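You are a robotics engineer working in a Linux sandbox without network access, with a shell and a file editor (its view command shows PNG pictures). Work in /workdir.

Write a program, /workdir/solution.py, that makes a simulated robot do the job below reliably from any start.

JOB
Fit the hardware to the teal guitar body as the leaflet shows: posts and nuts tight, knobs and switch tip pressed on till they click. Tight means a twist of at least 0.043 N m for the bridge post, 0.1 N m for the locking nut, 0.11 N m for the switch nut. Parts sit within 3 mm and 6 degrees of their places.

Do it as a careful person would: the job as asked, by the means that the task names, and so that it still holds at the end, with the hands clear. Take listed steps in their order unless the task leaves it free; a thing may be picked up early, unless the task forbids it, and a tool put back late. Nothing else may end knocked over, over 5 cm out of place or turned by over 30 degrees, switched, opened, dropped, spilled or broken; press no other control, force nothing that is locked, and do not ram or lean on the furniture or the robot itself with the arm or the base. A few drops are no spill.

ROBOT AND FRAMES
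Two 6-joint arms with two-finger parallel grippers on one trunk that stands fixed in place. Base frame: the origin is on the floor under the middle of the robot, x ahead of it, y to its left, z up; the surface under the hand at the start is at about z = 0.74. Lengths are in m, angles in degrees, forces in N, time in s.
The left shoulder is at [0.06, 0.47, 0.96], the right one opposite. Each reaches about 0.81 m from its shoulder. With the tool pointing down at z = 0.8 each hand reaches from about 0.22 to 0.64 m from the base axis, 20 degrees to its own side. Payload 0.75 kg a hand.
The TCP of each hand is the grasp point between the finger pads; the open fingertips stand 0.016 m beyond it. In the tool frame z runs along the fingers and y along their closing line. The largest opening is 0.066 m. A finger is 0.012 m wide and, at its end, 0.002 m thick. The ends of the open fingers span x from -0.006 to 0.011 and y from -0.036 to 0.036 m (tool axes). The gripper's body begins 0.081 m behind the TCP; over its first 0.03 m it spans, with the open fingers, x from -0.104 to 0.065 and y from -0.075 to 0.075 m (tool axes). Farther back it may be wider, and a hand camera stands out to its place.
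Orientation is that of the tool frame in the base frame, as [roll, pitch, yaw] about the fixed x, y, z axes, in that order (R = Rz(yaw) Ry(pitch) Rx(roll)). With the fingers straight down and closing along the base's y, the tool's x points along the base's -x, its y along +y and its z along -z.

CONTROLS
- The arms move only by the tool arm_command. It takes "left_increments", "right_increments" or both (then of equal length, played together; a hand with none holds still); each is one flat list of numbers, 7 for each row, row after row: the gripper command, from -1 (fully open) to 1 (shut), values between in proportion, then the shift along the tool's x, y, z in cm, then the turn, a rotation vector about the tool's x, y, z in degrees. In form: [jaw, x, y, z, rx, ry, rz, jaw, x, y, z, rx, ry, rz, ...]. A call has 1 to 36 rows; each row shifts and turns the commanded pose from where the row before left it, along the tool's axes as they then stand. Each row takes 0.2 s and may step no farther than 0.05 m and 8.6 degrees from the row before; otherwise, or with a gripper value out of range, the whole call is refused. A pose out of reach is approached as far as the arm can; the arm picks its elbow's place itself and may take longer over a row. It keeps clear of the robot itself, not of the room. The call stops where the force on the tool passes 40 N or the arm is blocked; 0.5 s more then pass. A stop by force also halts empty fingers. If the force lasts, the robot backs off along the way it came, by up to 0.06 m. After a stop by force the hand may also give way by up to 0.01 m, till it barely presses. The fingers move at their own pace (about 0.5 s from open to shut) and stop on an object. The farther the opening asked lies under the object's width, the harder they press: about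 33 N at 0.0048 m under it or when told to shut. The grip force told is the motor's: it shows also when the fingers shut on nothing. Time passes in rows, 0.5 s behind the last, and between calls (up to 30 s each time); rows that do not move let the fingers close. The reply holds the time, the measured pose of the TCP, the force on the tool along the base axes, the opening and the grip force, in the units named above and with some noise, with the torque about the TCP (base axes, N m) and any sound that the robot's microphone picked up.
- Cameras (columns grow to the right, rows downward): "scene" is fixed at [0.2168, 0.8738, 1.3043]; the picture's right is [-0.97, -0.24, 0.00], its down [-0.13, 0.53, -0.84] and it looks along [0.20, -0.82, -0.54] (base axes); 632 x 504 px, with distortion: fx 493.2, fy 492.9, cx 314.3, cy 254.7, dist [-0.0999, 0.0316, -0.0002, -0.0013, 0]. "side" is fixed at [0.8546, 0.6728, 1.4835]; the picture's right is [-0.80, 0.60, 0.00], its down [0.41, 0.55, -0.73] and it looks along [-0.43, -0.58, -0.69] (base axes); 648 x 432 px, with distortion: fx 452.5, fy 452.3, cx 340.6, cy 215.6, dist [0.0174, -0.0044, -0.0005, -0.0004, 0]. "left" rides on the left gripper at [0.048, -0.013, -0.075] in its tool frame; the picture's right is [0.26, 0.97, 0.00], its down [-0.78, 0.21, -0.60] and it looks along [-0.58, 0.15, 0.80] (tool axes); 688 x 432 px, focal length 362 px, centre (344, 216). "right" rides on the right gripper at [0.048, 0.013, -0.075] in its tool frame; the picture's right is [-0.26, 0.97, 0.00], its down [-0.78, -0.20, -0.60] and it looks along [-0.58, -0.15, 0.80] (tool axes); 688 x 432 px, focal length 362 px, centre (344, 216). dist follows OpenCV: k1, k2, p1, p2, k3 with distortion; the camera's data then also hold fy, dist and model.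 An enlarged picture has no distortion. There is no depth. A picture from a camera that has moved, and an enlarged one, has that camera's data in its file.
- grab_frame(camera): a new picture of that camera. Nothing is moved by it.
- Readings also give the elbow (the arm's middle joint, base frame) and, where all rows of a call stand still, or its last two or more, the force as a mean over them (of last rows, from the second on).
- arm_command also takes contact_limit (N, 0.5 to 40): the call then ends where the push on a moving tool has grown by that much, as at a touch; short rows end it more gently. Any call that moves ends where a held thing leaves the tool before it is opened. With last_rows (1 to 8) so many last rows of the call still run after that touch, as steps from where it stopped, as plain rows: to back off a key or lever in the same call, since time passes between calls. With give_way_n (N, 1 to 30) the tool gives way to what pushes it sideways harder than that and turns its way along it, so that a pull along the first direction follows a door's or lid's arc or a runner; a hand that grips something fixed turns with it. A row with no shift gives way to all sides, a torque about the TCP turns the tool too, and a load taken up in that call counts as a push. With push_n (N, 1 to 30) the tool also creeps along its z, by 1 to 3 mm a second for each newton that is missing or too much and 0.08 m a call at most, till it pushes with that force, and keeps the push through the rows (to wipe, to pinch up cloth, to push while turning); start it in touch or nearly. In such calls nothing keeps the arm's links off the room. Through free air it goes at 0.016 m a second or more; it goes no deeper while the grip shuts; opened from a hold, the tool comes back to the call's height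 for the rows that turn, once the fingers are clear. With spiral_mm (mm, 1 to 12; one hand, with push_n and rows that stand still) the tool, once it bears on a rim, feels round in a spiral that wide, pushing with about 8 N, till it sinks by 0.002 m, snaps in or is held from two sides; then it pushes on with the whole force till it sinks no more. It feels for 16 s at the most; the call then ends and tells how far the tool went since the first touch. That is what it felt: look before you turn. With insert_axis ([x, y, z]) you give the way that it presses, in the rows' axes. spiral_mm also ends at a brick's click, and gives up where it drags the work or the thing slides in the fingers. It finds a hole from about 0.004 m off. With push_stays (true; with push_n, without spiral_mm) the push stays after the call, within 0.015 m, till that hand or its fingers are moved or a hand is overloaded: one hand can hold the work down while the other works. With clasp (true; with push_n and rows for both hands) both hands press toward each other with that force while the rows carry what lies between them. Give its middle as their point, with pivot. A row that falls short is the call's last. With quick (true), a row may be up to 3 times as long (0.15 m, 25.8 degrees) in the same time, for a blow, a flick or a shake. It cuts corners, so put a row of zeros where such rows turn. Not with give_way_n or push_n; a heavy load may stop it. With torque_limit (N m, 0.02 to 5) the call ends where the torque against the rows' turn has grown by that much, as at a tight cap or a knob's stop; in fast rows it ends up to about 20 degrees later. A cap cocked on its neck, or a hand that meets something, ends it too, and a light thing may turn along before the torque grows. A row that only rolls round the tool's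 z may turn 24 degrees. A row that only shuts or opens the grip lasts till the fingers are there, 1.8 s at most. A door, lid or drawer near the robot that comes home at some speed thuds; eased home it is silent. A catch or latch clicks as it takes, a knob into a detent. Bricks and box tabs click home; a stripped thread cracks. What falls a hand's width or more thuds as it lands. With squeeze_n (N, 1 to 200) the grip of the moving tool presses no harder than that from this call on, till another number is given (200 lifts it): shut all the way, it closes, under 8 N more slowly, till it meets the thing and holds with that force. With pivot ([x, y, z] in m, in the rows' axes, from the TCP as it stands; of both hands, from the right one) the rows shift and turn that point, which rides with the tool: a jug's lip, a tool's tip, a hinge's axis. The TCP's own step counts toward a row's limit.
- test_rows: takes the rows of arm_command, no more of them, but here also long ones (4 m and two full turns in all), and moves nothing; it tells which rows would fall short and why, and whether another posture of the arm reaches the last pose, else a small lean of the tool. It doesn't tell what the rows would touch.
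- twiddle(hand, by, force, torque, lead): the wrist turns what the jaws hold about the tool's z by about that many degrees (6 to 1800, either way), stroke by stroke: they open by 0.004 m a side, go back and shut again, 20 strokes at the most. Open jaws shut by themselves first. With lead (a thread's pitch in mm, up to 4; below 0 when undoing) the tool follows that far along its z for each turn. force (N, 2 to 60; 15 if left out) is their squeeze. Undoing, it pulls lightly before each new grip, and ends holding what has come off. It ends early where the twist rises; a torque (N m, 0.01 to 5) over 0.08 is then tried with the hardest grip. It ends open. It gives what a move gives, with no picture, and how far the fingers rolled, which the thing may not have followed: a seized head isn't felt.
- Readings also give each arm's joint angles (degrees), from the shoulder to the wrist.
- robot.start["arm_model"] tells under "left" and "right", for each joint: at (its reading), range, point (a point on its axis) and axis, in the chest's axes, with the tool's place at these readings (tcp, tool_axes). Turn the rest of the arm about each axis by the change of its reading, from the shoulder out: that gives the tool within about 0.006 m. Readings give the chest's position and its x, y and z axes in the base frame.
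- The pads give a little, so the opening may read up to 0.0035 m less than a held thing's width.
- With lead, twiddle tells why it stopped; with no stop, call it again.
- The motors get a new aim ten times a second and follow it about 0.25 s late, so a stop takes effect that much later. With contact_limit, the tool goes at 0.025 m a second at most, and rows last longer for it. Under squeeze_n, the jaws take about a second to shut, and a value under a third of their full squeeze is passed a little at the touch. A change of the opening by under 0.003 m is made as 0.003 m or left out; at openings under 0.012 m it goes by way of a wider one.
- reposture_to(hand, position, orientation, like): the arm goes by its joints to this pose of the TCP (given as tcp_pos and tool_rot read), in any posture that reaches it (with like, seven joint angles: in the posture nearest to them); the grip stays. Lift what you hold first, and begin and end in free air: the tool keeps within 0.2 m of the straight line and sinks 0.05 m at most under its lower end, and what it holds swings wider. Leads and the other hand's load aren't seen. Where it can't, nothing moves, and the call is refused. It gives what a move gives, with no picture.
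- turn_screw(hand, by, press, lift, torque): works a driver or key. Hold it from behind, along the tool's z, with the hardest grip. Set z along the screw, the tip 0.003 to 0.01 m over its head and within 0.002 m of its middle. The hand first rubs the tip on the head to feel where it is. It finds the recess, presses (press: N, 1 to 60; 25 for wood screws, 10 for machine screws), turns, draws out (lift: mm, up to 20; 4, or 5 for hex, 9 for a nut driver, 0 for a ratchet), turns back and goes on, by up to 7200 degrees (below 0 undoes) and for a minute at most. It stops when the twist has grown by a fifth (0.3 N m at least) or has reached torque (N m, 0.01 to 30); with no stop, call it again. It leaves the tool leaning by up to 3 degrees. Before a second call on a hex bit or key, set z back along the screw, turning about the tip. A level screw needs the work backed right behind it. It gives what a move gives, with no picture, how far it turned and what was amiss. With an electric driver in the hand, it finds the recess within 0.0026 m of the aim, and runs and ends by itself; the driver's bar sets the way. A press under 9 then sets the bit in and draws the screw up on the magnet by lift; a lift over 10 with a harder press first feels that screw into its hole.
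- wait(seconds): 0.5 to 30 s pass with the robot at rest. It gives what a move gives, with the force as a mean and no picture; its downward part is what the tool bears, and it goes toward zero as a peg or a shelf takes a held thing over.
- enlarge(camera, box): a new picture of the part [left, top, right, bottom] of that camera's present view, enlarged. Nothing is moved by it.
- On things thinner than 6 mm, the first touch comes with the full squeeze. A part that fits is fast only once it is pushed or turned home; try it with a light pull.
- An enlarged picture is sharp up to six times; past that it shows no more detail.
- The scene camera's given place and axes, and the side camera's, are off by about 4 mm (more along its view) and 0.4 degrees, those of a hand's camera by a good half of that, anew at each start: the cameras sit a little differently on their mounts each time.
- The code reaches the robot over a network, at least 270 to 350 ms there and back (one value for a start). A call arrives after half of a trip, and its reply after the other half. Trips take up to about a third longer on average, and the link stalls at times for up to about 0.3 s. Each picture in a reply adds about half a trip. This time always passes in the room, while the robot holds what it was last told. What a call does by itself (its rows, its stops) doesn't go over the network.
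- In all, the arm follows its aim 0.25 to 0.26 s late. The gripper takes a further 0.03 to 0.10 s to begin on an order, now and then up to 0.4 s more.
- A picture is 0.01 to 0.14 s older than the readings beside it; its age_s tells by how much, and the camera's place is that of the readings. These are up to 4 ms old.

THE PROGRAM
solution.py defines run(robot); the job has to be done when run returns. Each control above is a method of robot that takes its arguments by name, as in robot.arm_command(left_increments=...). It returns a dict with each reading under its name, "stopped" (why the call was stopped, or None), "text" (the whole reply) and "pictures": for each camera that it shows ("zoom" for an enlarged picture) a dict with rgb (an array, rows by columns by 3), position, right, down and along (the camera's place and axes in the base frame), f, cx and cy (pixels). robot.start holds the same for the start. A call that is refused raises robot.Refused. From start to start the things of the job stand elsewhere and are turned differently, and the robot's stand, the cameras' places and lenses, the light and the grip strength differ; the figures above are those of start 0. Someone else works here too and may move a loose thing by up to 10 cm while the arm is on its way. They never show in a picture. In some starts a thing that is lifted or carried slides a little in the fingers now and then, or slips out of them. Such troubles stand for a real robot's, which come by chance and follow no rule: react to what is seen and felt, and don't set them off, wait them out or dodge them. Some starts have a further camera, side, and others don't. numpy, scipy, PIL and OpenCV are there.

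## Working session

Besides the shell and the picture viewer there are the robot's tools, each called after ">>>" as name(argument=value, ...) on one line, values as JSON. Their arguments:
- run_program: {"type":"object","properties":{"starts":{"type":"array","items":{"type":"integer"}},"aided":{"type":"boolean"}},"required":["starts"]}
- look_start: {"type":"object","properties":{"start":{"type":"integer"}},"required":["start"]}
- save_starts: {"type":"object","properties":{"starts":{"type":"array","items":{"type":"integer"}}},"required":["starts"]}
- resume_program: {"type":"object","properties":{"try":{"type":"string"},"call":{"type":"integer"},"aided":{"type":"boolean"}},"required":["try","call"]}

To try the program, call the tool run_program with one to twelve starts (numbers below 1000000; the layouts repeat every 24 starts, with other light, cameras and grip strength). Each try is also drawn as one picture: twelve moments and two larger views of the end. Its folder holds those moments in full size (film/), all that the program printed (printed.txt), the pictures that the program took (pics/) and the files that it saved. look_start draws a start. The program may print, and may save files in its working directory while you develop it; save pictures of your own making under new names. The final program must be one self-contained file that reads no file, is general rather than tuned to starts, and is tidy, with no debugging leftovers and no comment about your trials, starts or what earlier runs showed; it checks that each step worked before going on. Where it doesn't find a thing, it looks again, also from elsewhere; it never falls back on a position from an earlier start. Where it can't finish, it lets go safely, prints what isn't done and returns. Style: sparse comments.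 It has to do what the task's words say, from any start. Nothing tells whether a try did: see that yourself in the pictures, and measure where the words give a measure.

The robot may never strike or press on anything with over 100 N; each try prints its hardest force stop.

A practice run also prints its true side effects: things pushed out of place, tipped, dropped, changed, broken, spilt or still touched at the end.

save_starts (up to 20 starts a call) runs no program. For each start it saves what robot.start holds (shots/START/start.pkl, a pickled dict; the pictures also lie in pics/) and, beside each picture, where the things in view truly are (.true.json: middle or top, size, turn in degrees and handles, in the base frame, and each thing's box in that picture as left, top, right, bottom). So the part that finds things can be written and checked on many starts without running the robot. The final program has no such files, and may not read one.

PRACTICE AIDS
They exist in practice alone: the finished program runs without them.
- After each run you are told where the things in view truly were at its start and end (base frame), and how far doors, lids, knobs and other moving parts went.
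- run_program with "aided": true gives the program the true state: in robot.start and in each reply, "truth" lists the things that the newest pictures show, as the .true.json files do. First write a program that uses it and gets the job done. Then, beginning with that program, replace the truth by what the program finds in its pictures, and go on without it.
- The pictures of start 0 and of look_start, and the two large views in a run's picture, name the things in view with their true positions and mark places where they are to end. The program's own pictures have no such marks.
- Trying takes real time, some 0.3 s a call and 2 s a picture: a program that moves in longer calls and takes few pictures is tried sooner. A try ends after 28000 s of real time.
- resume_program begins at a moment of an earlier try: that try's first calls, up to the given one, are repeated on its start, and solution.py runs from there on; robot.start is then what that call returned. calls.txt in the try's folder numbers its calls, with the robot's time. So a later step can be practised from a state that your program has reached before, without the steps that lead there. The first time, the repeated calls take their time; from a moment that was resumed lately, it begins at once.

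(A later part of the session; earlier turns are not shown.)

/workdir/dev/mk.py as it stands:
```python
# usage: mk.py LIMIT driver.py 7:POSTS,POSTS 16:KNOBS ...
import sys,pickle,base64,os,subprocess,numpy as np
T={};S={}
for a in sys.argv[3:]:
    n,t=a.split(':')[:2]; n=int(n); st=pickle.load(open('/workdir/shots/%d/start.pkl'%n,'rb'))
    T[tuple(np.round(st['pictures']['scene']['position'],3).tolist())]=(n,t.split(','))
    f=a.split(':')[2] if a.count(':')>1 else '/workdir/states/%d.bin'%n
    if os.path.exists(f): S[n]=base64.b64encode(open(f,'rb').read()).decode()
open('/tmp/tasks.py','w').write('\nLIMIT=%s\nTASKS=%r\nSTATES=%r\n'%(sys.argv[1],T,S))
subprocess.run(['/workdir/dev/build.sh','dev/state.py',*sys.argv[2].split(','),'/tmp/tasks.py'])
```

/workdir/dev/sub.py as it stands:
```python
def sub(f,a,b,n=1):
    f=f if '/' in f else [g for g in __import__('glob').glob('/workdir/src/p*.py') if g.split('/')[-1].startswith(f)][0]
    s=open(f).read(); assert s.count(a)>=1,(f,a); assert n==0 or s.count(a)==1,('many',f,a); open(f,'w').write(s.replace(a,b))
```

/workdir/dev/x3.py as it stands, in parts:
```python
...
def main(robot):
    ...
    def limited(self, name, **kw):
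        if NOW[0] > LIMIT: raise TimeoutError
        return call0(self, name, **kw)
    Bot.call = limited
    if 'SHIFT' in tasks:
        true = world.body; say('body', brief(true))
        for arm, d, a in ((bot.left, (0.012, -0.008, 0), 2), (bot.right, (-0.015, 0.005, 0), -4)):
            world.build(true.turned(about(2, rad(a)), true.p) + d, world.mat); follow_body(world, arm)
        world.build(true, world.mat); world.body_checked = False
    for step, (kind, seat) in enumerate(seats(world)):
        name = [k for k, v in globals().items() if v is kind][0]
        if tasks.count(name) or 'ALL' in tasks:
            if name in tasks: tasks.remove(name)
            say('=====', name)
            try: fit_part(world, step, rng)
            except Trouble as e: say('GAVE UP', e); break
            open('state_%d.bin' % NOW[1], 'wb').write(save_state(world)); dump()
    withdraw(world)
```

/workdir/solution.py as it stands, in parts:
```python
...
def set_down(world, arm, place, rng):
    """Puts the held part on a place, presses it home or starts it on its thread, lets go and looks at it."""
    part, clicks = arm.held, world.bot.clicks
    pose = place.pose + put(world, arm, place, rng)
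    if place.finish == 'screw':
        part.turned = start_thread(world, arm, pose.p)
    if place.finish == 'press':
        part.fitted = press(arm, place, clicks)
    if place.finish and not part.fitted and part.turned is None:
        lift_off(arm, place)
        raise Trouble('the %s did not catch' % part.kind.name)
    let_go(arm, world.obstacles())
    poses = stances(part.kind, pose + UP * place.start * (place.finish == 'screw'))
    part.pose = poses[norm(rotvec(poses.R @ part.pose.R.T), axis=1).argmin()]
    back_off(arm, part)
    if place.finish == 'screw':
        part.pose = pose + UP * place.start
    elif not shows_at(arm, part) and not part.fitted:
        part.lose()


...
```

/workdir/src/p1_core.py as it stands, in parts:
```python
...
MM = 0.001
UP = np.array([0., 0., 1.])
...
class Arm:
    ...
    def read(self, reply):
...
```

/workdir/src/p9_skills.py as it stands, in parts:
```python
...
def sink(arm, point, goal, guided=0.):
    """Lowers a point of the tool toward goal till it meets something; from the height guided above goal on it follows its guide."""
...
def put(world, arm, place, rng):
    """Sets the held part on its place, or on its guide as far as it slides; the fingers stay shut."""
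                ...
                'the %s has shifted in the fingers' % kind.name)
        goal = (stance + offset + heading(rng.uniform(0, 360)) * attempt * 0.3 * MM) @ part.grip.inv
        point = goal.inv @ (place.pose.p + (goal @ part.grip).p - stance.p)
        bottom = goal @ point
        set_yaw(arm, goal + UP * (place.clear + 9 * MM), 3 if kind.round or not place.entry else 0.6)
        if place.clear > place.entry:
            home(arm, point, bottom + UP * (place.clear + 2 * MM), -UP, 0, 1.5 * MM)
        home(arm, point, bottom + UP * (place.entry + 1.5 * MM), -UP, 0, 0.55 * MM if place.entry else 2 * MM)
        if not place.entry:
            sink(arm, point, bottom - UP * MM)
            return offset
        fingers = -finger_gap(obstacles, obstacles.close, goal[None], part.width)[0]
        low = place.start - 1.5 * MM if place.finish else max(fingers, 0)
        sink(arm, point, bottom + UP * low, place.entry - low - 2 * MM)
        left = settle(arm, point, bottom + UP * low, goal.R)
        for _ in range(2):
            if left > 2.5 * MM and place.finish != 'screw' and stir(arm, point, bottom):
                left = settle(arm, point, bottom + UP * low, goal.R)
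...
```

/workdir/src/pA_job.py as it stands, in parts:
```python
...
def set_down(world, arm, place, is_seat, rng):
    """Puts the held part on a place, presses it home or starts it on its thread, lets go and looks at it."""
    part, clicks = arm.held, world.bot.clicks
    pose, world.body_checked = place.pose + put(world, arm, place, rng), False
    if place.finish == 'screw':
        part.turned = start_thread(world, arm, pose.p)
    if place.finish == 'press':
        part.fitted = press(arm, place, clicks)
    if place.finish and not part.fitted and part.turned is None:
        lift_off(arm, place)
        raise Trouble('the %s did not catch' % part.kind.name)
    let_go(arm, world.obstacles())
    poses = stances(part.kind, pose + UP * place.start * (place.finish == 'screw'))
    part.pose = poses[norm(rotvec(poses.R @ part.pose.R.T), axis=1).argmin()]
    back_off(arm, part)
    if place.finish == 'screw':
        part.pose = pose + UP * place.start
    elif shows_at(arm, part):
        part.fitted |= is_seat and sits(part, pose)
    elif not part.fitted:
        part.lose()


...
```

```bash
cd /workdir && cat src/p4_calibrate.py; cat dev/state.py; cat dev/dry.py; cat dev/truthworld.py; ls dev runs states shots
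```

```text
# ---------------------------------------------------------------- calibration

def fingertip_in_camera(arm, pictures):
    """Where the middle of the fingertips lies in the camera's frame, from their outline in many pictures."""
    stack = np.array([cv2.GaussianBlur(p.rgb, (0, 0), 0.7).max(2) for p in pictures])
    high = np.percentile(stack, 80, axis=0).astype(np.float32)
    outline = Picture(np.dstack([np.clip(high, 0, 255)] * 3), pictures[0].f, pictures[0].c, arm.lens)
    level = cv2.threshold(high.astype(np.uint8), 0, 255, cv2.THRESH_OTSU)[0]
    dark = Picture(np.dstack([(high > level) * 100.] * 3), outline.f, outline.c, arm.lens)
    tip, root = blade(0), blade(30)
    edges = [both_fingers(pair, pictures[0].opening) for pair in ([tip[3], root[3]], [tip[0], root[0]], [tip[0], tip[2]])]
    shape = Drawn(*(np.vstack([edge, edge[1] + 1e-6]) / MM for pair in edges for edge in pair))
    ways = freedom(*[('shift', way, 0.004) for way in np.eye(3)], *[('turn', way, 0.3) for way in np.eye(3)])
    pose = fit([dark], shape, Pose(), ways, (4, 3, 2, 1.5, 1, 0.6), pivot=PAD)[0]
    pose, match, _ = fit([outline], shape, pose, ways, (0.5, 0.3, 0.2), pivot=PAD)
    return arm.lens.inv @ (pose @ PAD), match


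def keypoints(picture):
    mask = cv2.erode(picture.free(), np.ones((15, 15), np.uint8))
    sift = cv2.SIFT_create(1000, contrastThreshold=0.015, enable_precise_upscale=True)
    keys, looks = sift.detectAndCompute(cv2.cvtColor(picture.rgb, cv2.COLOR_RGB2GRAY), mask)
    if len(keys) < 20:
        return None
    uv = np.array([k.pt for k in keys])
    return picture.on_level(uv, 0.77), uv, np.sqrt(looks / looks.sum(1, keepdims=True))


def feature_sightings(pictures):
    """Pairs of pictures with the pixels that show the same feature."""
    found = {i: f for i, f in enumerate(map(keypoints, pictures)) if f}
    for i, j in itertools.combinations(found, 2):
        (at, uv, looks), (at2, uv2, looks2) = found[i], found[j]
        alike = looks @ looks2.T * (cdist(at, at2) < 0.1)
        best, gaps = alike.argmax(1), np.sqrt(np.maximum(1 - np.partition(alike, -2, 1)[:, -2:], 0))
        a = np.flatnonzero((gaps[:, 1] < 0.75 * gaps[:, 0]) & (gaps[:, 1] < 0.33) & (alike.argmax(0)[best] == np.arange(len(best))))
        if len(a) >= 12:
            f, c = pictures[i].f, pictures[i].c
            sound = cv2.findEssentialMat((uv[a] - c) / f, (uv2[best[a]] - c) / f, np.eye(3), cv2.RANSAC, 0.999, 0.8 / f)[1]
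            if sound is not None and sound.sum() >= 10:
                yield from (((i, j), (uv[k], uv2[best[k]])) for k in a[sound.ravel() > 0][:40])


LEEWAY = np.r_[rad([0.5, 0.7, 0.7, 2.5, 2.5, 2.5]), [3 * MM] * 3, rad([0.3] * 3)]


def settings(arms):
    return np.concatenate([np.r_[arm.offset, arm.mount] / LEEWAY for arm in arms])


def eyes(arms, pictures, x):
    """Gives the arms the settings x; returns the cameras' poses for these pictures."""
    poses = Pose(np.zeros((len(pictures), 3)), np.zeros((len(pictures), 3, 3)))
    for arm, values in zip(arms, x.reshape(-1, 12) * LEEWAY):
        arm.offset, arm.mount = values[:6], values[6:]
        own = np.array([p.arm is arm for p in pictures])
        found = arm.tool(np.array([p.q for p in pictures])[own]) @ arm.eye()
        poses.p[own], poses.R[own] = found.p, found.R
    return poses


def calibrate_roughly(arms, pictures):
    """Fits joint offsets and camera mounts so that the rays to each feature meet; returns how well they are known."""
    tips = [fingertip_in_camera(arm, [p for p in pictures if p.arm is arm]) for arm in arms]
    source, uv = (np.array(a).swapaxes(0, 1) for a in zip(*feature_sightings(pictures)))
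    rays = unit(np.dstack([(uv - pictures[0].c) / pictures[0].f, np.ones(source.shape)]))

    def misses(x):
        poses = eyes(arms, pictures, x)
        (a, b), (d, e) = poses.p[source], apply(poses.R[source], rays)
        gap = np.sum(np.cross(unit(b - a), d) * e, 1) / norm(np.cross(unit(b - a), d), axis=1)
        fingers = [(arm.eye().inv @ PAD - tip) / (0.15 * MM) * (match > 0.5) for arm, (tip, match) in zip(arms, tips)]
        return gap * pictures[0].f, np.r_[x, np.ravel(fingers)]

    def residual(x):
        gap, prior = misses(x)
        return np.r_[gap * trust / 3, prior]

    x = settings(arms)
    for leeway in (30, 15, 8, 4, 2, 1.5, 1, 1):
        trust = 1 / (1 + (misses(x)[0] / leeway) ** 2) ** 0.75
        r = residual(x)
        J = np.array([residual(x + 1e-3 * way) - r for way in np.eye(len(x))]).T / 1e-3
        x = x - np.linalg.lstsq(J, r, rcond=None)[0]
    eyes(arms, pictures, x)
    for picture in pictures:
        picture.arm.place_picture(picture)
    return x, J.T @ J


def calibrate_on(arms, pictures, things, height, prior, slacks):
    """Refines the calibration together with the level poses of known things, by their edges; returns those poses.

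    The things keep their heights relative to the first, which stands at about height."""
    x0, knowledge = prior
    x, poses, n = settings(arms), [pose for shape, pose in things], len(x0)
    for slack in slacks:
        moved = [eyes(arms, pictures, x + 1e-4 * way) for way in np.eye(n)]
        here = eyes(arms, pictures, x)
        sway = np.stack([np.c_[m.p - here.p, rotvec(m.R @ flip(here.R))] for m in moved], -1) / 1e-4
        blocks = []
        for picture, J in zip(pictures, sway):
            picture.arm.place_picture(picture)
            for k, ((shape, _), pose) in enumerate(zip(things, poses)):
                fine = slack * picture.grain(picture.pose.p + picture.pose.axis * 0.25) ** 0.5 / MM ** 0.5
                found = probe(picture, shape, pose, fine * MM, 1.5 * MM, 0.4)
                if found:
                    X, slope, d, match, _ = found
                    A = np.zeros((len(d), n + 1 + 3 * len(things)))
                    A[:, :n], A[:, n] = -np.c_[slope, np.cross(X - picture.pose.p, slope)] @ J, slope[:, 2] * 0.01
                    A[:, n + 1 + 3 * k:n + 4 + 3 * k] = np.c_[slope[:, :2] * 0.01, np.cross(X - pose.p, slope)[:, 2] * 0.05]
                    blocks.append((A / (fine * MM), d / (fine * MM), match / (4 + len(d) / 10)))
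        A, d, match = map(np.concatenate, zip(*blocks))
        H, dx = np.eye(A.shape[1]), np.zeros(A.shape[1])
        H[:n, :n], H[n, n] = knowledge, 400
        for _ in range(5):
            w = match / (1 + ((d - A @ dx) / 0.6) ** 2)
            dx = np.linalg.solve(A.T * w @ A + H, A.T @ (w * d) - H[:, :n + 1] @ np.r_[x - x0, (poses[0].p[2] - height) / 0.01])
        x = x + dx[:n]
        poses = [pose.turned(about(2, 0.05 * yaw), pose.p) + 0.01 * np.array([u, v, dx[n]])
                 for pose, (u, v, yaw) in zip(poses, dx[n + 1:].reshape(-1, 3))]
    eyes(arms, pictures, x)
    for picture in pictures:
        picture.arm.place_picture(picture)
    return poses


def sighting(picture, shape, at, pose):
    """The ray to a fixture that stands at a known place of a thing, with the point of the thing that it meets."""
    place = pose @ Pose(np.array(at) * MM)
    found, match, shown = fit([picture], shape, slide(picture, shape, place, 0.012)[1], level_freedom(0.005, 0.002))
    if match > 0.5 and shown > 0.6:
        middle = outline_in(picture, shape, found, MM)[0].mean(0)
        return unit(picture.pose.inv @ middle), found.inv @ middle + np.array(at) * MM


def calibrate_finely(arms, pictures, sightings, poses, prior):
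    """Refines the calibration and the level poses of things from sightings of (thing, ray, point); returns poses and miss."""
    x0, knowledge = prior
    things, rays, points = map(np.array, zip(*sightings))
    root = np.linalg.cholesky(0.04 * knowledge + np.eye(24)).T

    def placed(x):
        return [pose.turned(about(2, 0.03 * y[3]), pose.p) + y[:3] * (0.01, 0.01, 0.001) for pose, y in zip(poses, x[24:].reshape(-1, 4))]

    def misses(x):
        X = np.array([pose @ points for pose in placed(x)])[things, np.arange(len(things))]
        return np.cross(eyes(arms, pictures, x[:24]).inv @ X, rays) / (0.3 * MM)

    def residual(x):
        return np.r_[(misses(x) * trust).ravel(), root @ (x[:24] - x0), x[24:]]

    x = np.r_[settings(arms), np.zeros(4 * len(poses))]
    for leeway in (20, 8, 4, 2, 2):
        trust = 1 / (1 + (norm(misses(x), axis=1, keepdims=True) / leeway) ** 2) ** 0.75
        r = residual(x)
        J = np.array([residual(x + 1e-3 * way) - r for way in np.eye(len(x))]).T / 1e-3
        x = x - np.linalg.lstsq(J, r, rcond=None)[0]
    return placed(x), np.median(norm(misses(x), axis=1)) * 0.3 * MM
import base64, zlib
def save_state(w):
    P = lambda p: None if p is None else (p.p, p.R)
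    arms = w.bot.arms
    return zlib.compress(pickle.dumps(dict(cal=[np.r_[a.offset, a.mount] for a in arms], body=P(w.body), mat=P(w.mat), hull=w.hull, front=w.front, stand=P(w.stand),
        parts=[(p.kind.name, P(p.pose), P(p.grip), P(p.last), p.fitted, p.moved) for p in w.parts], more=[(p.pinch, p.width, p.askew, p.turned) for p in w.parts], held=[w.parts.index(a.held) if a.held else None for a in arms], jaw=[a.jaw for a in arms], aim=[a.aim for a in arms], bias=[a.bias for a in arms])))
def load_state(bot, blob):
    d = pickle.loads(zlib.decompress(blob)); P = lambda p: Pose(*p) if isinstance(p, tuple) else None
    kinds = {k.name: k for k in globals().values() if isinstance(k, Kind)}
    w = World.__new__(World); w.body_checked = False; w.bot, w.chart, w.hull, w.front, w.parts = bot, Chart(0, MM), d['hull'], d['front'], []
    for name, pose, grip, last, fitted, moved in d['parts']:
        p = Part(kinds[name], P(pose)); p.grip, p.last, p.fitted, p.moved = P(grip), P(last), fitted, moved; w.parts.append(p)
    for p, m in zip(w.parts, d.get('more', ())): p.pinch, p.width, p.askew, p.turned = m
    w.stand = P(d['stand']) if 'stand' in d else [p.pose for p in w.parts if p.kind is GUARDS][0]
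    for a, c, h in zip(bot.arms, d['cal'], d['held']): a.offset, a.mount, a.held = c[:6], c[6:], None if h is None else w.parts[h]
    w.build(P(d['body']), P(d['mat'])); w.saved = d
    return w
# kinematic dry run of solution.py: dry.py START
import sys,os,pickle,numpy as np
os.makedirs('/tmp/dry%s'%sys.argv[1],exist_ok=True); os.chdir('/tmp/dry%s'%sys.argv[1])
exec(compile(open('/workdir/solution.py').read(),'/workdir/solution.py','exec'))
class Robot:
    class Refused(Exception): pass
    def __init__(s,n):
        s.start=pickle.load(open('/workdir/shots/%d/start.pkl'%n,'rb')); s.t=0; s.b=Bot(s); s.open={'left':.066,'right':.066}
        s.cmd={a.side:a.forward(a.q) for a in s.b.arms}
    def settle(s,a):
        aim=a.inverse(s.cmd[a.side]); d,u=a.lags(a.q); a.q=aim-np.clip(aim-a.q,d,u)
    def reply(s,stopped=None,text=''):
        r=dict(clock=s.t,stopped=stopped,text=text)
        for a in s.b.arms:
            P=a.forward(a.q); k=a.side+'_'
            r.update({k+'joint angles':np.insert(deg(a.q),2,0),k+'tool_rot':Rotation.from_matrix(P.R).as_euler('xyz',degrees=True),k+'tcp_pos':P.p,k+'opening':s.open[a.side],k+'grip_force':0,k+'contact_force':[0,0,0],k+'torque':[0,0,.25 if CUR[0] and (CUR[0].turned or 0)>1650 else .05]})
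        return r
    def arm_command(s,**k):
        for a in s.b.arms:
            for row in np.reshape(k.get(a.side+'_increments',[]),(-1,7)):
                s.cmd[a.side]=s.cmd[a.side]@Pose(row[1:4]/100,turn(rad(row[4:]))); s.settle(a); s.t+=.2
                s.open[a.side]=(1-row[0])/2*.066 or CUR[0].width
        s.t+=.9; return s.reply('torque' if 'torque_limit' in k and np.random.rand()<.3 else None,'heard: snap' if CUR[0] and CUR[0].kind in (KNOBS,TIPS) and np.random.rand()<.3 else '')
    def reposture_to(s,hand,position,orientation,like):
        s.cmd[hand]=Pose(position,Rotation.from_euler('xyz',orientation,degrees=True).as_matrix()); s.settle(getattr(s.b,hand)); s.t+=1.2; return s.reply()
    def pic(s,camera):
        a=getattr(s.b,camera); P=a.forward(a.q)@a.lens; s.t+=.55
        return dict(rgb=np.random.randint(100,110,(432,688,3)).astype(np.uint8),position=P.p,right=P.R[:,0],down=P.R[:,1],along=P.R[:,2],f=1000,cx=344,cy=216)
    def grab_frame(s,camera): return dict(pictures={camera:s.pic(camera)})
    def enlarge(s,camera,box): return dict(pictures={'zoom':s.pic(camera)})
CUR=[None]; plan0=plan_take; fit00=fit; TQ=[0]
def plan_take(w,part,*a): CUR[0]=part; return plan0(w,part,*a)
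def fit(p,shape,pose,*a,**k): fit00(p,shape,pose,*a,**k); return pose,.8,1.
def slide(p,shape,pose,*a): return 1,pose
st0=start_thread
def start_thread(w,arm,*a): st0(w,arm,*a); return 90
run(Robot(int(sys.argv[1])))
exec(open('/workdir/dev/off.py').read()); exec(open('/workdir/dev/state.py').read())
import json
def truth(n):
    seen={}
    for f in glob.glob('/workdir/shots/%d/pics/*.true.json'%n):
        t=json.load(open(f)); t=t if isinstance(t,list) else t.get('things',t)
        for x in t: seen[(x['name'],tuple(x.get('centre',x.get('top',[]))))]=x
    return list(seen.values())
def truthworld(n):
    b=fakebot(n); T=truth(n); w=World.__new__(World); w.body_checked=False; w.bot,w.chart,w.parts,w.stand=b,Chart(0,MM),[],None
    W=np.array([x for x in T if x['name']=='switch washer'][0]['centre'])
    w.hull=np.zeros(Chart(0,4*MM).shape,np.float32); w.front=W[0]-.19
    K={'bridge':BRIDGES,'tailpiece':TAILPIECES,'covered pickup':PICKUPS,'pickup ring':RINGS,'finger guard':GUARDS}
    for x in T:
        if x['name'] in K:
            k=K[x['name']]; w.parts.append(Part(k,Pose((*x['centre'][:2],x['foot_top_z'][0]),about(2,rad(x['yaw']+90*(k is not GUARDS))))))
            if k is GUARDS: w.stand=w.parts[-1].pose
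    w.build(Pose((W[0]+.005,W[1]-.24,.789)),Pose((W[0],W[1],.75)))
    return w
def hold_brief(stance,hand,width):
    t=stance@hand; y=hand.R[:,1]
    return 'lean%.0f roll%.0f skew%.0f w%.1f at%s'%(angle_between(t.axis,-UP),deg(np.arcsin(y[2])),wrap(2*(bearing(y)-90))/2,width/MM,np.round(hand@PAD/MM))
def simulate(w,part,seat,rng,verbose=False):
    out=[]
    for hop in range(4):
        t=time.time(); take=plan_take(w,part,seat,rng,0); t1=time.time()-t
        if not take: out.append('NO PLAN'); break
        arm,stance,hand,width=take; arm.q=arm.solve(stance@hand); part.grip,part.width,arm.held,part.pose=hand.inv,width,part,None
        place=plan_place(w,arm,seat,rng); arm.held=None
        out.append('%s %s room%.0f -> %s %.0f+%.0fs'%(arm.side[0],hold_brief(stance,hand,width),arm.room(arm.q),'NO PLACE' if place is None else 'SEAT' if place is seat else np.round(place.pose.p/MM),t1,time.time()-t-t1))
        if place is None: break
        cost=rate_place(arm,w.obstacles(),part.kind,place,Holds(part.hold()))[:,0]; part.pose=stances(part.kind,place.pose)[cost.argmin()]
        if place is seat: out[-1]+=' lean%.0f'%angle_between((part.pose@hand).axis,-UP); break
    part.pose=seat.pose; part.fitted=True
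    return out
if __name__=='__main__':
  rng=np.random.default_rng(0)
  for n in map(int,sys.argv[1:]):
    w=truthworld(n); b=w.bot
    for kind,seat in seats(w):
        parts=[p for p in w.parts if p.kind is kind and not p.fitted]
        if not parts: continue
        part=parts[0]; r=(part.pose.p-b.right.shoulder)*(1,1,0)
        where='%s d%.3f ang%.0f'%(kind.name,norm(r),abs(wrap(2*(bearing(part.pose.R[:,0])-bearing(r)))/2))
        out=simulate(w,part,seat,rng)
        if norm(r)>.585 or 'SEAT' not in out[-1]: print(n,where,' | '.join(out),flush=True)
dev:
ba.py
base0.py
build.sh
core.py
crude.py
devrun.py
dry.py
e1.py
e2.py
e3.py
e4.py
fiterr.py
kin.py
mk.py
mont.py
off.py
ortho.py
ov.py
plantest.py
shape.py
state.py
sub.py
tr.py
truthworld.py
x1.py
x2.py
x3.py
x4.py

runs:
003_start18
004_start18
005_start20
006_start18
007_start18
007_start2
007_start4
008_start18
009_start18
010_start18
011_start18
012_start18
013_start0
013_start1
013_start13
013_start15
013_start17
013_start18
013_start21
013_start23
013_start4
013_start5
013_start8
013_start9
014_start18
014_start4
015_start4
016_start4
017_start4
018_start4
019_start4
020_start4
021_start18
021_start4
022_start10
022_start11
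022_start12
022_start14
022_start16
022_start19
022_start2
022_start20
022_start22
022_start3
022_start6
022_start7
023_start16
023_start18
023_start4
023_start7
023_start9
024_start16
024_start18
024_start4
024_start7
024_start9
025_start16
025_start18
025_start4
025_start7
025_start9
026_start16
026_start4
026_start7
026_start9

shots:
0
1
10
11
12
13
14
15
16
17
18
19
2
20
21
22
23
3
4
5
6
7
8
9

states:
16.bin
18.bin
4.bin
7.bin
9.bin
```

```bash
cd /workdir && cat > /tmp/e.py <<'E'
exec(open('/workdir/dev/sub.py').read())
sub('pA',"pose, world.body_checked = place.pose + put(world, arm, place, rng), False","pose = place.pose + put(world, arm, place, rng)")
sub('p9',"        if not place.entry:\n            sink(arm, point, bottom - UP * MM)","        world.body_checked = False\n        if not place.entry:\n            sink(arm, point, bottom - UP * MM)")
E
python /tmp/e.py; python dev/mk.py 4000 dev/x3.py 16:SHIFT,ALL 9:ALL && export OMP_NUM_THREADS=1 && (time python dev/dry.py 16 >/tmp/dry16.log 2>&1 &  time python dev/dry.py 9 > /tmp/dry9.log 2>&1; wait); tail -3 /tmp/dry16.log /tmp/dry9.log; grep -c . /tmp/dry16/out.txt; grep "=====\|TROUBLE\|GAVE\|fit_part" /tmp/dry16/out.txt /tmp/dry9/out.txt | cut -c1-150
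```

```text
2371 solution.py
1155
/tmp/dry16/out.txt:[19 47s] ===== POSTS
/tmp/dry16/out.txt:[163 344s] fit_part 297s  
/tmp/dry16/out.txt:[163 344s] ===== POSTS
/tmp/dry16/out.txt:[271 594s] fit_part 250s  
/tmp/dry16/out.txt:[271 594s] ===== SPACERS
/tmp/dry16/out.txt:[296 634s] fit_part 40s  
/tmp/dry16/out.txt:[296 634s] ===== SPACERS
/tmp/dry16/out.txt:[321 672s] fit_part 38s  
/tmp/dry16/out.txt:[321 672s] ===== TAILPIECES
/tmp/dry16/out.txt:[367 754s] fit_part 82s  
/tmp/dry16/out.txt:[367 754s] ===== NUTS
/tmp/dry16/out.txt:[447 954s] fit_part 200s  
/tmp/dry16/out.txt:[447 954s] ===== NUTS
/tmp/dry16/out.txt:[528 1160s] fit_part 206s  
/tmp/dry16/out.txt:[528 1160s] ===== BRIDGES
/tmp/dry16/out.txt:[553 1202s] fit_part 42s  
/tmp/dry16/out.txt:[553 1202s] ===== PICKUPS
/tmp/dry16/out.txt:[577 1251s] fit_part 48s  
/tmp/dry16/out.txt:[577 1251s] ===== PICKUPS
/tmp/dry16/out.txt:[600 1292s] fit_part 41s  
/tmp/dry16/out.txt:[600 1292s] ===== RINGS
/tmp/dry16/out.txt:[623 1332s] fit_part 40s  
/tmp/dry16/out.txt:[623 1332s] ===== RINGS
/tmp/dry16/out.txt:[646 1369s] fit_part 36s  
/tmp/dry16/out.txt:[646 1369s] ===== GUARDS
/tmp/dry16/out.txt:[668 1403s] fit_part 35s  
/tmp/dry16/out.txt:[668 1403s] ===== WASHERS
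/tmp/dry16/out.txt:[736 1535s] fit_part 132s  
/tmp/dry16/out.txt:[736 1535s] ===== SWITCH_NUTS
/tmp/dry16/out.txt:[866 1818s] fit_part 283s  
/tmp/dry16/out.txt:[866 1818s] ===== KNOBS
/tmp/dry16/out.txt:[890 1855s] fit_part 37s  
/tmp/dry16/out.txt:[890 1855s] ===== KNOBS
/tmp/dry16/out.txt:[913 1889s] fit_part 34s  
/tmp/dry16/out.txt:[913 1889s] ===== KNOBS
/tmp/dry16/out.txt:[936 1924s] fit_part 35s  
/tmp/dry16/out.txt:[936 1924s] ===== KNOBS
/tmp/dry16/out.txt:[959 1960s] fit_part 35s  
/tmp/dry16/out.txt:[959 1960s] ===== TIPS
/tmp/dry16/out.txt:[1018 2064s] fit_part 104s  
/tmp/dry9/out.txt:[4 8s] ===== POSTS
/tmp/dry9/out.txt:[113 257s] fit_part 249s  
/tmp/dry9/out.txt:[113 257s] ===== POSTS
/tmp/dry9/out.txt:[223 513s] fit_part 257s  
/tmp/dry9/out.txt:[223 513s] ===== SPACERS
/tmp/dry9/out.txt:[248 554s] fit_part 41s  
/tmp/dry9/out.txt:[248 554s] ===== SPACERS
/tmp/dry9/out.txt:[273 596s] fit_part 42s  
/tmp/dry9/out.txt:[273 596s] ===== TAILPIECES
/tmp/dry9/out.txt:[320 674s] fit_part 78s  
/tmp/dry9/out.txt:[320 674s] ===== NUTS
/tmp/dry9/out.txt:[400 874s] fit_part 201s  
/tmp/dry9/out.txt:[400 874s] ===== NUTS
/tmp/dry9/out.txt:[480 1076s] fit_part 202s  
/tmp/dry9/out.txt:[480 1076s] ===== BRIDGES
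/tmp/dry9/out.txt:[523 1150s] fit_part 74s  
/tmp/dry9/out.txt:[523 1150s] ===== PICKUPS
/tmp/dry9/out.txt:[566 1225s] fit_part 75s  
/tmp/dry9/out.txt:[566 1225s] ===== PICKUPS
/tmp/dry9/out.txt:[589 1263s] fit_part 38s  
/tmp/dry9/out.txt:[589 1263s] ===== RINGS
/tmp/dry9/out.txt:[750 1546s] fit_part 283s  
/tmp/dry9/out.txt:[750 1546s] ===== RINGS
/tmp/dry9/out.txt:[774 1591s] fit_part 46s  
/tmp/dry9/out.txt:[774 1591s] ===== GUARDS
/tmp/dry9/out.txt:[796 1626s] fit_part 35s  
/tmp/dry9/out.txt:[796 1626s] ===== WASHERS
/tmp/dry9/out.txt:[861 1745s] fit_part 119s  
/tmp/dry9/out.txt:[861 1745s] ===== SWITCH_NUTS
/tmp/dry9/out.txt:[1014 2054s] fit_part 309s  
/tmp/dry9/out.txt:[1014 2054s] ===== KNOBS
/tmp/dry9/out.txt:[1039 2093s] fit_part 39s  
/tmp/dry9/out.txt:[1039 2093s] ===== KNOBS
/tmp/dry9/out.txt:[1062 2127s] fit_part 34s  
/tmp/dry9/out.txt:[1062 2127s] ===== KNOBS
/tmp/dry9/out.txt:[1088 2168s] fit_part 41s  
/tmp/dry9/out.txt:[1088 2168s] ===== KNOBS
/tmp/dry9/out.txt:[1111 2204s] fit_part 36s  
/tmp/dry9/out.txt:[1111 2204s] ===== TIPS
/tmp/dry9/out.txt:[1171 2312s] fit_part 109s  
real	1m11.287s
user	1m8.812s
sys	0m0.937s

real	1m40.213s
user	2m45.942s
sys	0m3.167s
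tail: option used in invalid context -- 3
```

```bash
cd /workdir && awk '/===== RINGS/{c++} c==1' /tmp/dry9/out.txt | grep "plan_\|pick\|set_down" | cut -c1-260 | head -40
```

```text
[589 1263s]   plan_take 0s (right, P[ 417.4 -419.4  739.2] tilt 0.0 yaw 153.3, P[ 3.3  0.  19.6] tilt 180.0 yaw 180.0, 0.046) pickup ring
[598 1280s]   pick 17s  
[598 1280s]   plan_place 0s  
[612 1307s]   plan_take 0s (right, P[ 416.  -419.8  741.1] tilt 0.2 yaw 153.2, P[ 3.3  0.  18.4] tilt 180.0 yaw 180.0, 0.046) pickup ring
[622 1327s]   pick 20s  
[622 1327s]   plan_place 0s  
[636 1353s]   plan_take 0s (right, P[ 415.9 -419.9  741.7] tilt 0.3 yaw 153.4, P[39.9 -2.  16.9] tilt 172.5 yaw 90.0, 0.0092) pickup ring
[645 1370s]   pick 16s  
[645 1370s]   plan_place 0s  
[653 1383s]   plan_take 0s (right, P[ 416.  -420.   741.6] tilt 0.3 yaw 153.5, P[39.9 -2.  16.9] tilt 172.5 yaw 90.0, 0.0092) pickup ring
[662 1394s]   pick 12s  
[662 1394s]   plan_place 0s  
[670 1407s]   plan_take 0s (right, P[ 416.  -419.9  741.6] tilt 0.4 yaw -26.5, P[ 1.2  0.  19.9] tilt 172.5 yaw 180.0, 0.046) pickup ring
[679 1421s]   pick 13s  
[679 1421s]   plan_place 0s Place(P[ 340.  -140.   740.3] tilt 0.0 yaw 90.0) 
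[688 1437s]   set_down 16s  
[688 1437s]   plan_take 0s (left, P[ 340.  -140.   740.3] tilt 0.0 yaw 90.0, P[ 0.1  0.  18.3] tilt 150.0 yaw 180.0, 0.046) pickup ring
[698 1456s]   pick 19s  
[698 1456s]   plan_place 0s Place(P[ 340.  -140.   740.3] tilt 0.0 yaw 90.0) 
[707 1468s]   set_down 12s  
[707 1468s]   plan_take 0s (right, P[ 340.  -140.   740.3] tilt 0.0 yaw 90.0, P[ 3.3  0.  18.4] tilt 180.0 yaw 180.0, 0.046) pickup ring
[717 1488s]   pick 20s  
[717 1488s]   plan_place 0s Place(P[ 340.  -144.   740.3] tilt 0.0 yaw 90.0) 
[726 1500s]   set_down 12s  
[726 1500s]   plan_take 0s (left, P[ 340.  -144.   740.3] tilt 0.0 yaw 90.0, P[22.1  0.  19.7] tilt 157.5 yaw 180.0, 0.046) pickup ring
[735 1517s]   pick 18s  
[735 1517s]   plan_place 0s Place(P[486.6  82.4 789.3] tilt 0.0 yaw 0.3) 
[750 1546s]   set_down 28s  
```

>>> run_program(starts=[16,9], aided=true)

```text
start 16: the program ran to its end; ended at 2741 s after 1437 calls; force stops 0; side effects: none; picture: runs/027_start16/film.png
truly, at the start (base frame, m): covered pickup middle [0.525, -0.399, 0.753], turned 22.0 degrees; pickup ring middle [0.493, -0.282, 0.744], turned 117.0 degrees; brass spacer middle [0.344, 0.393, 0.754], turned 101.0 degrees; covered pickup middle [0.403, -0.242, 0.753], turned -170.0 degrees; pickup ring middle [0.334, -0.276, 0.744], turned -174.0 degrees; brass spacer middle [0.382, 0.325, 0.754], turned 14.0 degrees; bridge middle [0.695, -0.33, 0.746], turned -160.0 degrees; tailpiece middle [0.351, -0.44, 0.747], turned -162.0 degrees; switch washer middle [0.485, 0.314, 0.759], turned -90.0 degrees; finger guard middle [0.61, -0.303, 0.755], turned -85.0 degrees; bridge post middle [0.614, 0.439, 0.758], turned -48.0 degrees; locking nut middle [0.325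, 0.43, 0.746], turned -177.0 degrees; bridge post middle [0.674, 0.351, 0.748], turned -13.0 degrees; locking nut middle [0.325, 0.303, 0.746], turned -106.0 degrees; control knob middle [0.432, 0.394, 0.757], turned -13.0 degrees; control knob middle [0.588, 0.309, 0.757], turned -30.0 degrees
truly, at the end (base frame, m): covered pickup middle [0.489, -0.068, 0.791], turned 90.0 degrees; pickup ring middle [0.49, -0.068, 0.794], turned 91.0 degrees; brass spacer middle [0.447, 0.12, 0.794], turned 113.0 degrees; covered pickup middle [0.489, 0.03, 0.791], turned 90.0 degrees; pickup ring middle [0.489, 0.029, 0.794], turned -90.0 degrees; brass spacer middle [0.529, 0.121, 0.794], turned -73.0 degrees; bridge middle [0.489, 0.076, 0.803], turned 90.0 degrees; tailpiece middle [0.489, 0.12, 0.805], turned -91.0 degrees; switch washer middle [0.566, -0.133, 0.791], turned 172.0 degrees; finger guard middle [0.415, -0.034, 0.799], turned -90.0 degrees; bridge post middle [0.526, 0.077, 0.796], turned -85.0 degrees; locking nut middle [0.53, 0.121, 0.815], turned 147.0 degrees; bridge post middle [0.452, 0.076, 0.796], turned 150.0 degrees; locking nut middle [0.448, 0.12, 0.815], turned 55.0 degrees; control knob middle [0.415, 0.202, 0.799], turned -32.0 degrees; control knob middle [0.379, 0.164, 0.799], turned -60.0 degrees
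something is in the way; trying again
the place was not where it should be; trying again
something is in the way; trying again
the place was not where it should be; trying again
the pickup has shifted in the fingers; trying again
the place was not where it should be; trying again

start 9: the program ran to its end; ended at 2883 s after 1492 calls; force stops 0; side effects: none; picture: runs/027_start9/film.png
truly, at the start (base frame, m): covered pickup middle [0.612, -0.172, 0.753], turned 96.0 degrees; pickup ring middle [0.439, -0.198, 0.744], turned -127.0 degrees; brass spacer middle [0.503, 0.518, 0.744], turned -112.0 degrees; covered pickup middle [0.452, -0.339, 0.753], turned 86.0 degrees; pickup ring middle [0.417, -0.421, 0.744], turned 63.0 degrees; brass spacer middle [0.669, 0.252, 0.744], turned -105.0 degrees; bridge middle [0.497, -0.279, 0.746], turned 97.0 degrees; tailpiece middle [0.735, -0.247, 0.747], turned 127.0 degrees; switch washer middle [0.485, 0.364, 0.759], turned -90.0 degrees; finger guard middle [0.618, -0.302, 0.755], turned -72.0 degrees; bridge post middle [0.491, 0.435, 0.758], turned -71.0 degrees; locking nut middle [0.307, 0.27, 0.746], turned -88.0 degrees; bridge post middle [0.688, 0.408, 0.748], turned -92.0 degrees; locking nut middle [0.575, 0.356, 0.756], turned 119.0 degrees; control knob middle [0.302, 0.46, 0.747], turned -150.0 degrees; control knob middle [0.359, 0.449, 0.757], turned 12.0 degrees
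truly, at the end (base frame, m): covered pickup middle [0.489, -0.018, 0.791], turned 90.0 degrees; pickup ring middle [0.489, -0.017, 0.794], turned 90.0 degrees; brass spacer middle [0.53, 0.17, 0.794], turned 127.0 degrees; covered pickup middle [0.489, 0.08, 0.791], turned 91.0 degrees; pickup ring middle [0.49, 0.08, 0.794], turned -90.0 degrees; brass spacer middle [0.448, 0.17, 0.794], turned 53.0 degrees; bridge middle [0.489, 0.126, 0.803], turned -90.0 degrees; tailpiece middle [0.489, 0.17, 0.805], turned 90.0 degrees; switch washer middle [0.566, -0.083, 0.791], turned -76.0 degrees; finger guard middle [0.414, 0.016, 0.799], turned -90.0 degrees; bridge post middle [0.526, 0.126, 0.796], turned -168.0 degrees; locking nut middle [0.53, 0.17, 0.815], turned 83.0 degrees; bridge post middle [0.452, 0.126, 0.796], turned -168.0 degrees; locking nut middle [0.448, 0.17, 0.815], turned -46.0 degrees; control knob middle [0.391, 0.115, 0.799], turned 168.0 degrees; control knob middle [0.379, 0.214, 0.799], turned -33.0 degrees
something is in the way; trying again
something is in the way; trying again
```

View /workdir/runs/027_start16/film.png

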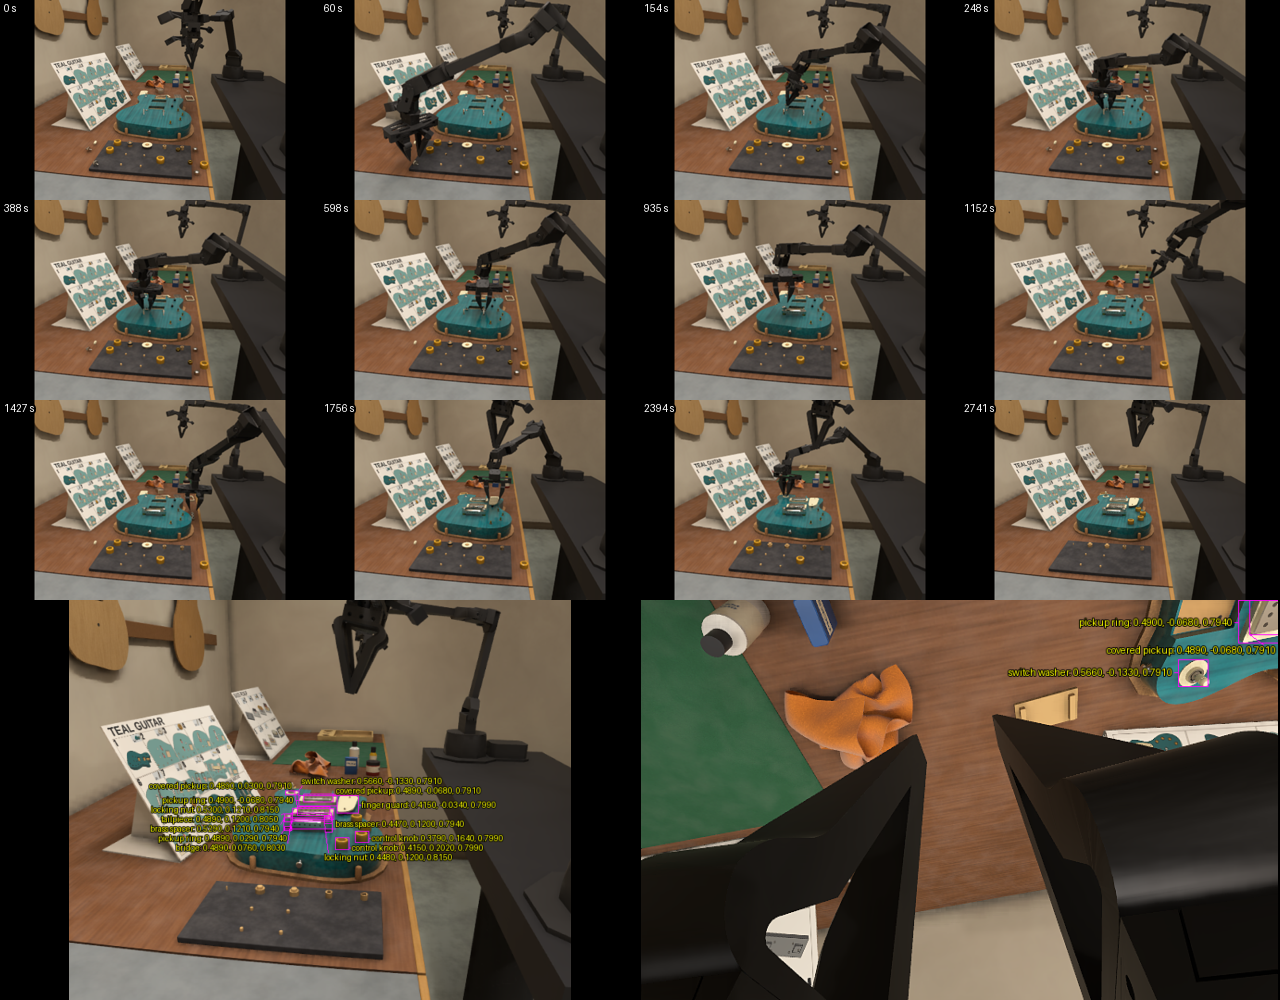

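```bash
cd /workdir; for s in 16 9; do echo == $s; grep "=====\|TROUBLE\|GAVE\|fit_part\|follow_body\|search\|body" runs/027_start$s/out.txt | cut -c1-170; done
```

```text
== 16
[4 7s] body P[489.3  74.9 788.8] tilt 0.0 yaw -0.5
[10 23s] follow_body 16s  P[489.1  75.1 788.8] tilt 0.0 yaw -0.4
[19 46s] follow_body 23s  P[474.3  79.9 788.8] tilt 0.0 yaw -4.5
[19 46s] ===== POSTS
[53 118s]   search 29s  
[208 414s] fit_part 368s  
[208 414s] ===== POSTS
[244 483s]   search 26s  
[283 558s]     home TROUBLE something is in the way
[283 558s]   screw TROUBLE something is in the way
[340 697s] fit_part 283s  
[340 697s] ===== SPACERS
[367 740s] fit_part 43s  
[367 740s] ===== SPACERS
[398 786s] fit_part 46s  
[398 786s] ===== TAILPIECES
[446 872s] fit_part 86s  
[446 872s] ===== NUTS
[553 1108s] fit_part 236s  
[553 1108s] ===== NUTS
[576 1152s]         follow_body 16s  P[488.5  76.  788.8] tilt 0.0 yaw -0.2
[576 1152s]       aim_by TROUBLE the place was not where it should be
[576 1152s]     put TROUBLE the place was not where it should be
[576 1152s]   set_down TROUBLE the place was not where it should be
[664 1365s] fit_part 257s  
[664 1365s] ===== BRIDGES
[709 1449s]       home TROUBLE something is in the way
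[709 1449s]     put TROUBLE something is in the way
[709 1449s]   set_down TROUBLE something is in the way
[728 1474s] fit_part 110s  
[728 1474s] ===== PICKUPS
[758 1529s] fit_part 54s  
[758 1529s] ===== PICKUPS
[779 1576s]         follow_body 22s  P[488.   75.3 788.8] tilt 0.0 yaw -0.1
[779 1576s]       aim_by TROUBLE the place was not where it should be
[779 1576s]     put TROUBLE the place was not where it should be
[779 1576s]   set_down TROUBLE the place was not where it should be
[784 1584s]     put TROUBLE the pickup has shifted in the fingers
[784 1584s]   set_down TROUBLE the pickup has shifted in the fingers
[802 1610s] fit_part 81s  
[802 1610s] ===== RINGS
[830 1655s] fit_part 45s  
[830 1655s] ===== RINGS
[850 1694s]         follow_body 16s  P[487.4  75.6 788.8] tilt 0.0 yaw 0.2
[850 1694s]       aim_by TROUBLE the place was not where it should be
[850 1694s]     put TROUBLE the place was not where it should be
[850 1694s]   set_down TROUBLE the place was not where it should be
[870 1727s] fit_part 72s  
[870 1727s] ===== GUARDS
[897 1768s] fit_part 41s  
[897 1768s] ===== WASHERS
[921 1817s]   search 14s  
[968 1915s]   search 14s  
[1003 1970s] fit_part 202s  
[1003 1970s] ===== SWITCH_NUTS
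[1250 2431s] fit_part 462s  
[1250 2431s] ===== KNOBS
[1275 2470s] fit_part 38s  
[1275 2470s] ===== KNOBS
[1304 2512s] fit_part 42s  
[1304 2512s] ===== KNOBS
[1333 2557s] fit_part 45s  
[1333 2557s] ===== KNOBS
[1364 2604s] fit_part 48s  
[1364 2604s] ===== TIPS
[1436 2737s] fit_part 132s  
== 9
[4 7s] ===== POSTS
[113 249s] fit_part 242s  
[113 249s] ===== POSTS
[152 323s]   search 23s  
[235 526s] fit_part 277s  
[235 526s] ===== SPACERS
[272 583s] fit_part 57s  
[272 583s] ===== SPACERS
[306 642s] fit_part 58s  
[306 642s] ===== TAILPIECES
[360 731s] fit_part 89s  
[360 731s] ===== NUTS
[482 992s] fit_part 261s  
[482 992s] ===== NUTS
[569 1197s] fit_part 206s  
[569 1197s] ===== BRIDGES
[618 1284s] fit_part 87s  
[618 1284s] ===== PICKUPS
[673 1376s] fit_part 92s  
[673 1376s] ===== PICKUPS
[705 1427s] fit_part 51s  
[705 1427s] ===== RINGS
[737 1489s]   search 31s  
[767 1553s]   search 31s  
[804 1634s]   search 46s  
[886 1782s] fit_part 355s  
[886 1782s] ===== RINGS
[914 1834s] fit_part 52s  
[914 1834s] ===== GUARDS
[947 1886s] fit_part 52s  
[947 1886s] ===== WASHERS
[973 1939s]   search 13s  
[1022 2032s] fit_part 146s  
[1022 2032s] ===== SWITCH_NUTS
[1042 2074s]       home TROUBLE something is in the way
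[1042 2074s]     put TROUBLE something is in the way
[1042 2074s]   set_down TROUBLE something is in the way
[1158 2301s]     home TROUBLE something is in the way
[1158 2301s]   screw TROUBLE something is in the way
[1288 2538s] fit_part 506s  
[1288 2538s] ===== KNOBS
[1318 2585s] fit_part 48s  
[1318 2585s] ===== KNOBS
[1346 2628s] fit_part 42s  
[1346 2628s] ===== KNOBS
[1382 2682s] fit_part 54s  
[1382 2682s] ===== KNOBS
[1409 2725s] fit_part 43s  
[1409 2725s] ===== TIPS
[1491 2878s] fit_part 153s  
```

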